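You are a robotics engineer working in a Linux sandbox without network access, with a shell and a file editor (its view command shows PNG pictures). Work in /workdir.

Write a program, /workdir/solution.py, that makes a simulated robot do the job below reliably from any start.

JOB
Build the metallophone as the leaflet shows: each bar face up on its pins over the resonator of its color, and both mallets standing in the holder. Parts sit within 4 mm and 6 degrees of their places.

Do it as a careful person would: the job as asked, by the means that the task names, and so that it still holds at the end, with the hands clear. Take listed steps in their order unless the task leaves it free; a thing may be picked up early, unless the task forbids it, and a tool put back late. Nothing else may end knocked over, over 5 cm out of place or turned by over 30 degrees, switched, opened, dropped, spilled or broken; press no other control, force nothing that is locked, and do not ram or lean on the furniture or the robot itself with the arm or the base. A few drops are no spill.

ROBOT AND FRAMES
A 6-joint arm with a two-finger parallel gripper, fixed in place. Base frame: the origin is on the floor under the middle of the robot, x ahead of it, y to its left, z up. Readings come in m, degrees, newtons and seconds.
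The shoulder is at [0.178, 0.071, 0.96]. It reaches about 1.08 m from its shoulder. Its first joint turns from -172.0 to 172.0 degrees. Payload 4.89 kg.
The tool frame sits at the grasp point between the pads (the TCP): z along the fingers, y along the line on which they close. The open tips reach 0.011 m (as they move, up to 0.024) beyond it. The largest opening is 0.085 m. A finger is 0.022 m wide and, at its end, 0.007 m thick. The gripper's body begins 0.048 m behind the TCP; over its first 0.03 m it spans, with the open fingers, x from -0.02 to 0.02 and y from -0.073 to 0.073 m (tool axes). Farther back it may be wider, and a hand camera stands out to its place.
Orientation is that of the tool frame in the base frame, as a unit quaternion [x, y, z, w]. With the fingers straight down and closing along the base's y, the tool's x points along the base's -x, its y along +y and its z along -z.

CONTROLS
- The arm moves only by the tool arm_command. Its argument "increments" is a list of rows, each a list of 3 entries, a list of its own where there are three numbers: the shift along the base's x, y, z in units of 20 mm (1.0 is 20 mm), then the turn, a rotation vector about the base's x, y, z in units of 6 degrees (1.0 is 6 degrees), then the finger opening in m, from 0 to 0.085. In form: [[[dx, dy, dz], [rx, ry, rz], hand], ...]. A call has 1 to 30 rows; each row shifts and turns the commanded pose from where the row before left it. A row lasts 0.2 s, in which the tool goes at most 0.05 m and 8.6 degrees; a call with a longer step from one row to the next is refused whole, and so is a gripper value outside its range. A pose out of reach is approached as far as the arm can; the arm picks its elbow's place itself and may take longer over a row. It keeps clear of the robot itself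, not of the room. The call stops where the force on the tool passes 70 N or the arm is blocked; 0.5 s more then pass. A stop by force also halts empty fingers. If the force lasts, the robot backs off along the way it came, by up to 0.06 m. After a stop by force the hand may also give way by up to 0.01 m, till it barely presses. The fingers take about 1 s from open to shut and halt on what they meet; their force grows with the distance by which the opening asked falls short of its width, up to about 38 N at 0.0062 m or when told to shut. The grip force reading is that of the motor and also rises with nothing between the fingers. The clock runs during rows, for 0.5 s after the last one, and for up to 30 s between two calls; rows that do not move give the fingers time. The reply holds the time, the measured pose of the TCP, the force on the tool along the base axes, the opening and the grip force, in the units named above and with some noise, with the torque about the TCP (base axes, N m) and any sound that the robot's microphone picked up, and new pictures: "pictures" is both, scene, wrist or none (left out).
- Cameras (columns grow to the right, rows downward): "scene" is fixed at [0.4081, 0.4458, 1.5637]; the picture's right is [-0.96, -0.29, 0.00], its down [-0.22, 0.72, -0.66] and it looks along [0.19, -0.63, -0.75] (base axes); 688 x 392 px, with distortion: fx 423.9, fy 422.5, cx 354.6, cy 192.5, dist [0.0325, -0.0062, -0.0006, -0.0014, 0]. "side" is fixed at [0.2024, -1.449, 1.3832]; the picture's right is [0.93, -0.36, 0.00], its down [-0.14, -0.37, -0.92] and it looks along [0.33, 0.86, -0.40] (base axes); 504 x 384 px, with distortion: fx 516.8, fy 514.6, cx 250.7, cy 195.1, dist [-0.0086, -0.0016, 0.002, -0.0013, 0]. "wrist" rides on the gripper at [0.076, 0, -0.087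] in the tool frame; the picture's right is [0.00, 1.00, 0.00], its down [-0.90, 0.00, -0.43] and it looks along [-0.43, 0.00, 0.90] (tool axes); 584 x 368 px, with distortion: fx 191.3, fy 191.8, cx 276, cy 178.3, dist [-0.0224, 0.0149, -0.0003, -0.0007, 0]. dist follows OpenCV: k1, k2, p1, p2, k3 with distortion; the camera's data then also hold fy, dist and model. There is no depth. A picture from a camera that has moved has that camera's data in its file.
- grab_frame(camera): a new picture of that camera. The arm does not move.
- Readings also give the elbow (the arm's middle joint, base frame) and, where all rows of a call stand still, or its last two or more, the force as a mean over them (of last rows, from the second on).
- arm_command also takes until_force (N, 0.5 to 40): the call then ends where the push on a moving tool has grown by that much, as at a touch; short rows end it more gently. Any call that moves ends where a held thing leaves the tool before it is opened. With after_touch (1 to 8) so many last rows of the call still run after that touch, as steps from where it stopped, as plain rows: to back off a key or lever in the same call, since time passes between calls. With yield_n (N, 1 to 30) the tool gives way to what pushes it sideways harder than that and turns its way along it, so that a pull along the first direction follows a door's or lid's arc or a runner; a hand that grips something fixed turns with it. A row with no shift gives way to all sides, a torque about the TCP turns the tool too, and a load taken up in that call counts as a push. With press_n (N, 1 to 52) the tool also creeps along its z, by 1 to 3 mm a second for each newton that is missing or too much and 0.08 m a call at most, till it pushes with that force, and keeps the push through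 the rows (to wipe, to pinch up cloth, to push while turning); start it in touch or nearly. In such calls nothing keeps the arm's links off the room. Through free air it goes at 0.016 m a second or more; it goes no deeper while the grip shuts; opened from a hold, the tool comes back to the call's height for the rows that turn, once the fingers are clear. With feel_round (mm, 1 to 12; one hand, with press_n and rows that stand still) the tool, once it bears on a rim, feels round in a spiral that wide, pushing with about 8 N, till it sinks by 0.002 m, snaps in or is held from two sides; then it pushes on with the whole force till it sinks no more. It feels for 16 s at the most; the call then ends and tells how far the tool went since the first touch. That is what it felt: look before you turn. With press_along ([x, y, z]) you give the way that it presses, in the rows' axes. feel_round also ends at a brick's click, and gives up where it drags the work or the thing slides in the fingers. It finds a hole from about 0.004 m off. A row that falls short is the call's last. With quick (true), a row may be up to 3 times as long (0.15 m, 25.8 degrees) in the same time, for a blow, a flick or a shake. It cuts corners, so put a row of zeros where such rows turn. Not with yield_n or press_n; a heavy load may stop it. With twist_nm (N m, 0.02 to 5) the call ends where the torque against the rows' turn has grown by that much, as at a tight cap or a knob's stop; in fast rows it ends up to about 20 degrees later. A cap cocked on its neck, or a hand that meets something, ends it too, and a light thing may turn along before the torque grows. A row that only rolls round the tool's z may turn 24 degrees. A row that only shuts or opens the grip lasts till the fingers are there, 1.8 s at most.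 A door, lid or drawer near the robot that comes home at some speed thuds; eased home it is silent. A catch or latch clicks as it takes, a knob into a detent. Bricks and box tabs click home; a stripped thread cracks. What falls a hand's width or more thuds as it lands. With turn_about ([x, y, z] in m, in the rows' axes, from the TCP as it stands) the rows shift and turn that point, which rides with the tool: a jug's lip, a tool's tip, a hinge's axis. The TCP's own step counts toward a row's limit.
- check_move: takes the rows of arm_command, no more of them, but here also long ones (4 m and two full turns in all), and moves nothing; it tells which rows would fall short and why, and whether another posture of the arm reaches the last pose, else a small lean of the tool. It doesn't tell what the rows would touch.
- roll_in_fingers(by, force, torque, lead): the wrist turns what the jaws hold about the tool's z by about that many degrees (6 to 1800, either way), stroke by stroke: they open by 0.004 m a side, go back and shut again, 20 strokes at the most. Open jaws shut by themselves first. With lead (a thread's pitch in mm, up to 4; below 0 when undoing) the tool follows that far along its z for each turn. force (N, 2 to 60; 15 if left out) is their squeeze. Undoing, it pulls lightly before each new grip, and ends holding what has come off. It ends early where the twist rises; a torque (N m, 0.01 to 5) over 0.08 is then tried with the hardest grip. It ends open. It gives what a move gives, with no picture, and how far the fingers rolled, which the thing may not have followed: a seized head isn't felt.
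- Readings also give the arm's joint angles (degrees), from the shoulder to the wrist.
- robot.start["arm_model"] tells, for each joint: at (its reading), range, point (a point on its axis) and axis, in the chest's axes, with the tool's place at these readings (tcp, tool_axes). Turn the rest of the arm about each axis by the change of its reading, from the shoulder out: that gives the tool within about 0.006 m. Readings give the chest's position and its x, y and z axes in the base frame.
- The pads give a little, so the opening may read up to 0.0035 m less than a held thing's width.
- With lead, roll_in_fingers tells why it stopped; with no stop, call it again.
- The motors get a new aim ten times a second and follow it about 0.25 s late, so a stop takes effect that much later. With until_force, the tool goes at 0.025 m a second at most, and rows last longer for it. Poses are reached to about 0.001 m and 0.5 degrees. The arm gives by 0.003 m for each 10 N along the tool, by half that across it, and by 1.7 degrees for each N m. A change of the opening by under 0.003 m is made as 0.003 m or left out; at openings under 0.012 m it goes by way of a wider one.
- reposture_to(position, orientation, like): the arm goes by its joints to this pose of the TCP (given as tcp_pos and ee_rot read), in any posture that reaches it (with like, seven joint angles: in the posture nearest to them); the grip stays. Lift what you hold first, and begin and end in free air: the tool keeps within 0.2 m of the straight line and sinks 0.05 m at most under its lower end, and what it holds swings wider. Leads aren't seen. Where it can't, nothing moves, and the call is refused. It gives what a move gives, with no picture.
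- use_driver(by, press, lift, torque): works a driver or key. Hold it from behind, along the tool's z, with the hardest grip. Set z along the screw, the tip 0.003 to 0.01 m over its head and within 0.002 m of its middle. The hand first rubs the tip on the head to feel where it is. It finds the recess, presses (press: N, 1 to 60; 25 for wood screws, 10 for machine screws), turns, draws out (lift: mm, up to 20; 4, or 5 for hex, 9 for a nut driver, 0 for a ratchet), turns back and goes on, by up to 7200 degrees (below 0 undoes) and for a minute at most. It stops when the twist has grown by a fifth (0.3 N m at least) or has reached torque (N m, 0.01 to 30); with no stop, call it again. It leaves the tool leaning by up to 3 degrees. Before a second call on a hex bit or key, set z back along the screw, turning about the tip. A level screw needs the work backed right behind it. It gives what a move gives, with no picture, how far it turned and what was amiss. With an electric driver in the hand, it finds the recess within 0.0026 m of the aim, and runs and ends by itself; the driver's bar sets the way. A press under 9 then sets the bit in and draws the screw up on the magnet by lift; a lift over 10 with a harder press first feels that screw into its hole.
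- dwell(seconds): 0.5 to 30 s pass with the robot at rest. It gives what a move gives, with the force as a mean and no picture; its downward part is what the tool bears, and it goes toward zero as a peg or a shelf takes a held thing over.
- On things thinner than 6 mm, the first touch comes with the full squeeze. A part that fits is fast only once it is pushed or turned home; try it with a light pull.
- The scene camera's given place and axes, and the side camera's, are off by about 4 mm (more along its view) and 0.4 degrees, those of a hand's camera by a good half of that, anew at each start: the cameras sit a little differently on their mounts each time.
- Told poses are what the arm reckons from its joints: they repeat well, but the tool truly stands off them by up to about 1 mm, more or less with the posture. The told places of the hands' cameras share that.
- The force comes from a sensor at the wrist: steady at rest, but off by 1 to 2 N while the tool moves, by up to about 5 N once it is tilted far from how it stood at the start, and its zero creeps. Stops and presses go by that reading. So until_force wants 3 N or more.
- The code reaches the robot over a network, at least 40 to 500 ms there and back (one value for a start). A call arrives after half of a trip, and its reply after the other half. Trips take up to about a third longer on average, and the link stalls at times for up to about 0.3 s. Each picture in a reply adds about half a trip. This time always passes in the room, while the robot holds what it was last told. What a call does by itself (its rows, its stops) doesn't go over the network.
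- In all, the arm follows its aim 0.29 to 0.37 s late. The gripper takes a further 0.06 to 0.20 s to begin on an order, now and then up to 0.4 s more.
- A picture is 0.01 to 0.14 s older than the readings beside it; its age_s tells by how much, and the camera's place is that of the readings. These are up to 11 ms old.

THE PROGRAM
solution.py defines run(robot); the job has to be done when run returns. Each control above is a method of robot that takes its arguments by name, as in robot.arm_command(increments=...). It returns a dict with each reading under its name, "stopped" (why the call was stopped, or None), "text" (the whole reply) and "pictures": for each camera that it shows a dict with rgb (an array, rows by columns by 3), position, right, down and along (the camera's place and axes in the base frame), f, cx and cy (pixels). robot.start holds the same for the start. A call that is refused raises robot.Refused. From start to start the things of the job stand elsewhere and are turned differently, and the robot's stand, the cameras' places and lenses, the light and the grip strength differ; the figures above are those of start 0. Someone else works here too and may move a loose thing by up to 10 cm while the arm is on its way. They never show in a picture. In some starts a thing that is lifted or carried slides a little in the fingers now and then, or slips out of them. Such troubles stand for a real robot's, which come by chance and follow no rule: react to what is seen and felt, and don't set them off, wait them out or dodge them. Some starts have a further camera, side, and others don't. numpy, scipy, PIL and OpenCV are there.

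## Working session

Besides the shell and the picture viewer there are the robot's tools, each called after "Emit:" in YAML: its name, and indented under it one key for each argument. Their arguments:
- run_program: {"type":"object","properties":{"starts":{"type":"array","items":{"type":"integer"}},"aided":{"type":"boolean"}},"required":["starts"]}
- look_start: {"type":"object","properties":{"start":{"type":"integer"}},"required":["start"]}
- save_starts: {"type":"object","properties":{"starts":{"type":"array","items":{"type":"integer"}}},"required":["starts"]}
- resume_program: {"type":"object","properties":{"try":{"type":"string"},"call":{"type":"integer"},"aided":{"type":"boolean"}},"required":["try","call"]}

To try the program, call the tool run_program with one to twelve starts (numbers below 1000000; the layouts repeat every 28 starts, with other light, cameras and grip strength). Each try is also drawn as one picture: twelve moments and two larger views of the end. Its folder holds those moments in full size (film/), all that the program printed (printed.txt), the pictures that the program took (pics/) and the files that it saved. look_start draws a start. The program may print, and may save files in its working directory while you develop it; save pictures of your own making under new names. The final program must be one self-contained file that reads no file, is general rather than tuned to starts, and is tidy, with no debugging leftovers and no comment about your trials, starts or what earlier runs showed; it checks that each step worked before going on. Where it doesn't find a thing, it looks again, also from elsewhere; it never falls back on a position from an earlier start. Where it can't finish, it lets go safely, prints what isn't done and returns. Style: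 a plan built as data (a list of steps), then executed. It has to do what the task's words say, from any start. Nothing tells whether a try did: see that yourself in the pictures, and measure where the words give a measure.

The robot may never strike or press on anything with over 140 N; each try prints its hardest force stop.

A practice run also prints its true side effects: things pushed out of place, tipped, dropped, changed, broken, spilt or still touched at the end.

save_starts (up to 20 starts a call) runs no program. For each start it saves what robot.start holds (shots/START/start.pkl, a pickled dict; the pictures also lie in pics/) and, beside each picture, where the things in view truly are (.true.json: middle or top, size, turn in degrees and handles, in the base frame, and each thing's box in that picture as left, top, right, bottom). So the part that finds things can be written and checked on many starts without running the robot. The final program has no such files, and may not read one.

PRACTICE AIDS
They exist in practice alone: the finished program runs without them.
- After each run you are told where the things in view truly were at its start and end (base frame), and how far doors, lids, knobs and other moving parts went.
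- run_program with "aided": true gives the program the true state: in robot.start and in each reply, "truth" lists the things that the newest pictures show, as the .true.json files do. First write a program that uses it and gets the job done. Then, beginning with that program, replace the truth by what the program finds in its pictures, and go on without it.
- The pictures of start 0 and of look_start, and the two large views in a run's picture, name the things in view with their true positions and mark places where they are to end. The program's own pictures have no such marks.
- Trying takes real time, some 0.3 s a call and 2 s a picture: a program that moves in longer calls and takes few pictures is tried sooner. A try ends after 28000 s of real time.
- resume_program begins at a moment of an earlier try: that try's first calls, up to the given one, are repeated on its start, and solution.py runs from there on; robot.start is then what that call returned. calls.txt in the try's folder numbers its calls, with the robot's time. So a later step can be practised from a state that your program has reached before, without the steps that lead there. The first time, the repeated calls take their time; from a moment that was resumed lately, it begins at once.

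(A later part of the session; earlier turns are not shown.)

View /workdir/v/b.png

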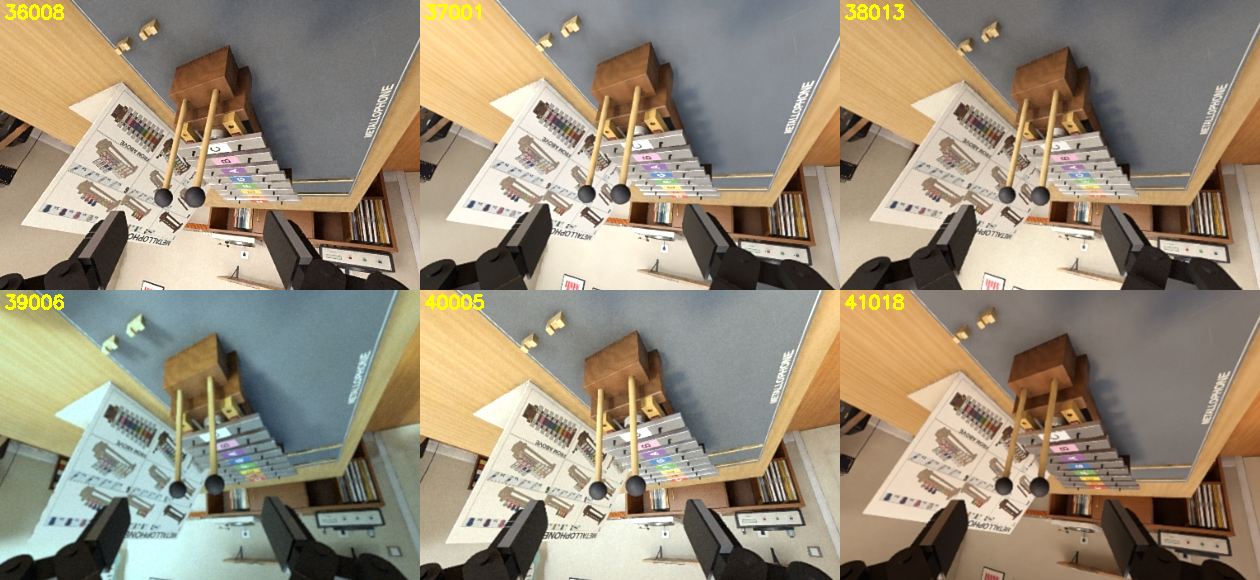

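View /workdir/v/a.png

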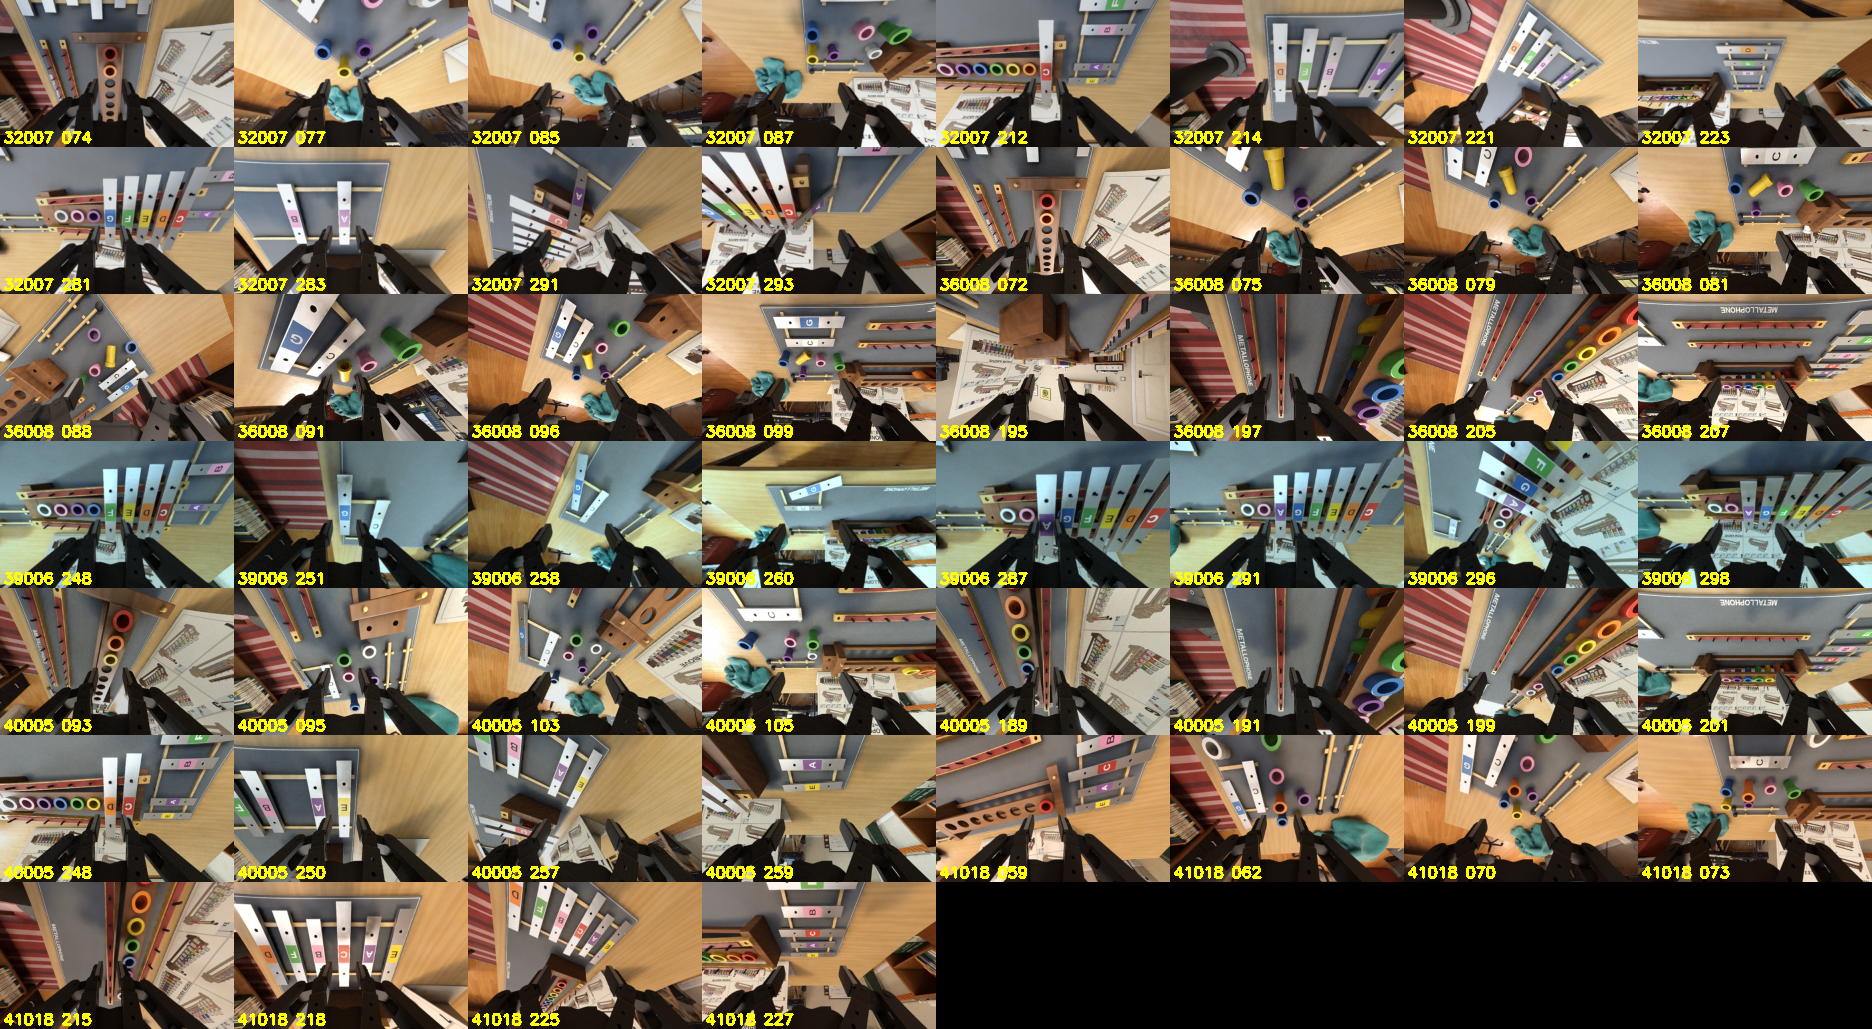

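```bash
cd /workdir && cmp solution.py v/final_037.py && cmp solution.py runs/038_start41018/solution.py && echo identical; grep -n -E "open\(|pickle|truth|dbg|imwrite|\.save\(" solution.py; grep -n "print(" solution.py; grep -E "^(import|from)" solution.py
```

```text
identical
1927:            print(f'Could not {name}: {problem}. Not done: {", ".join(name for name, _ in plan[number:])}.')
1929:    print('The metallophone is built.')
from collections import namedtuple
from functools import cached_property, lru_cache, partial
from itertools import permutations, product
import cv2
import numpy as np
from numpy.linalg import inv as inverse
from scipy.spatial.transform import Rotation
```

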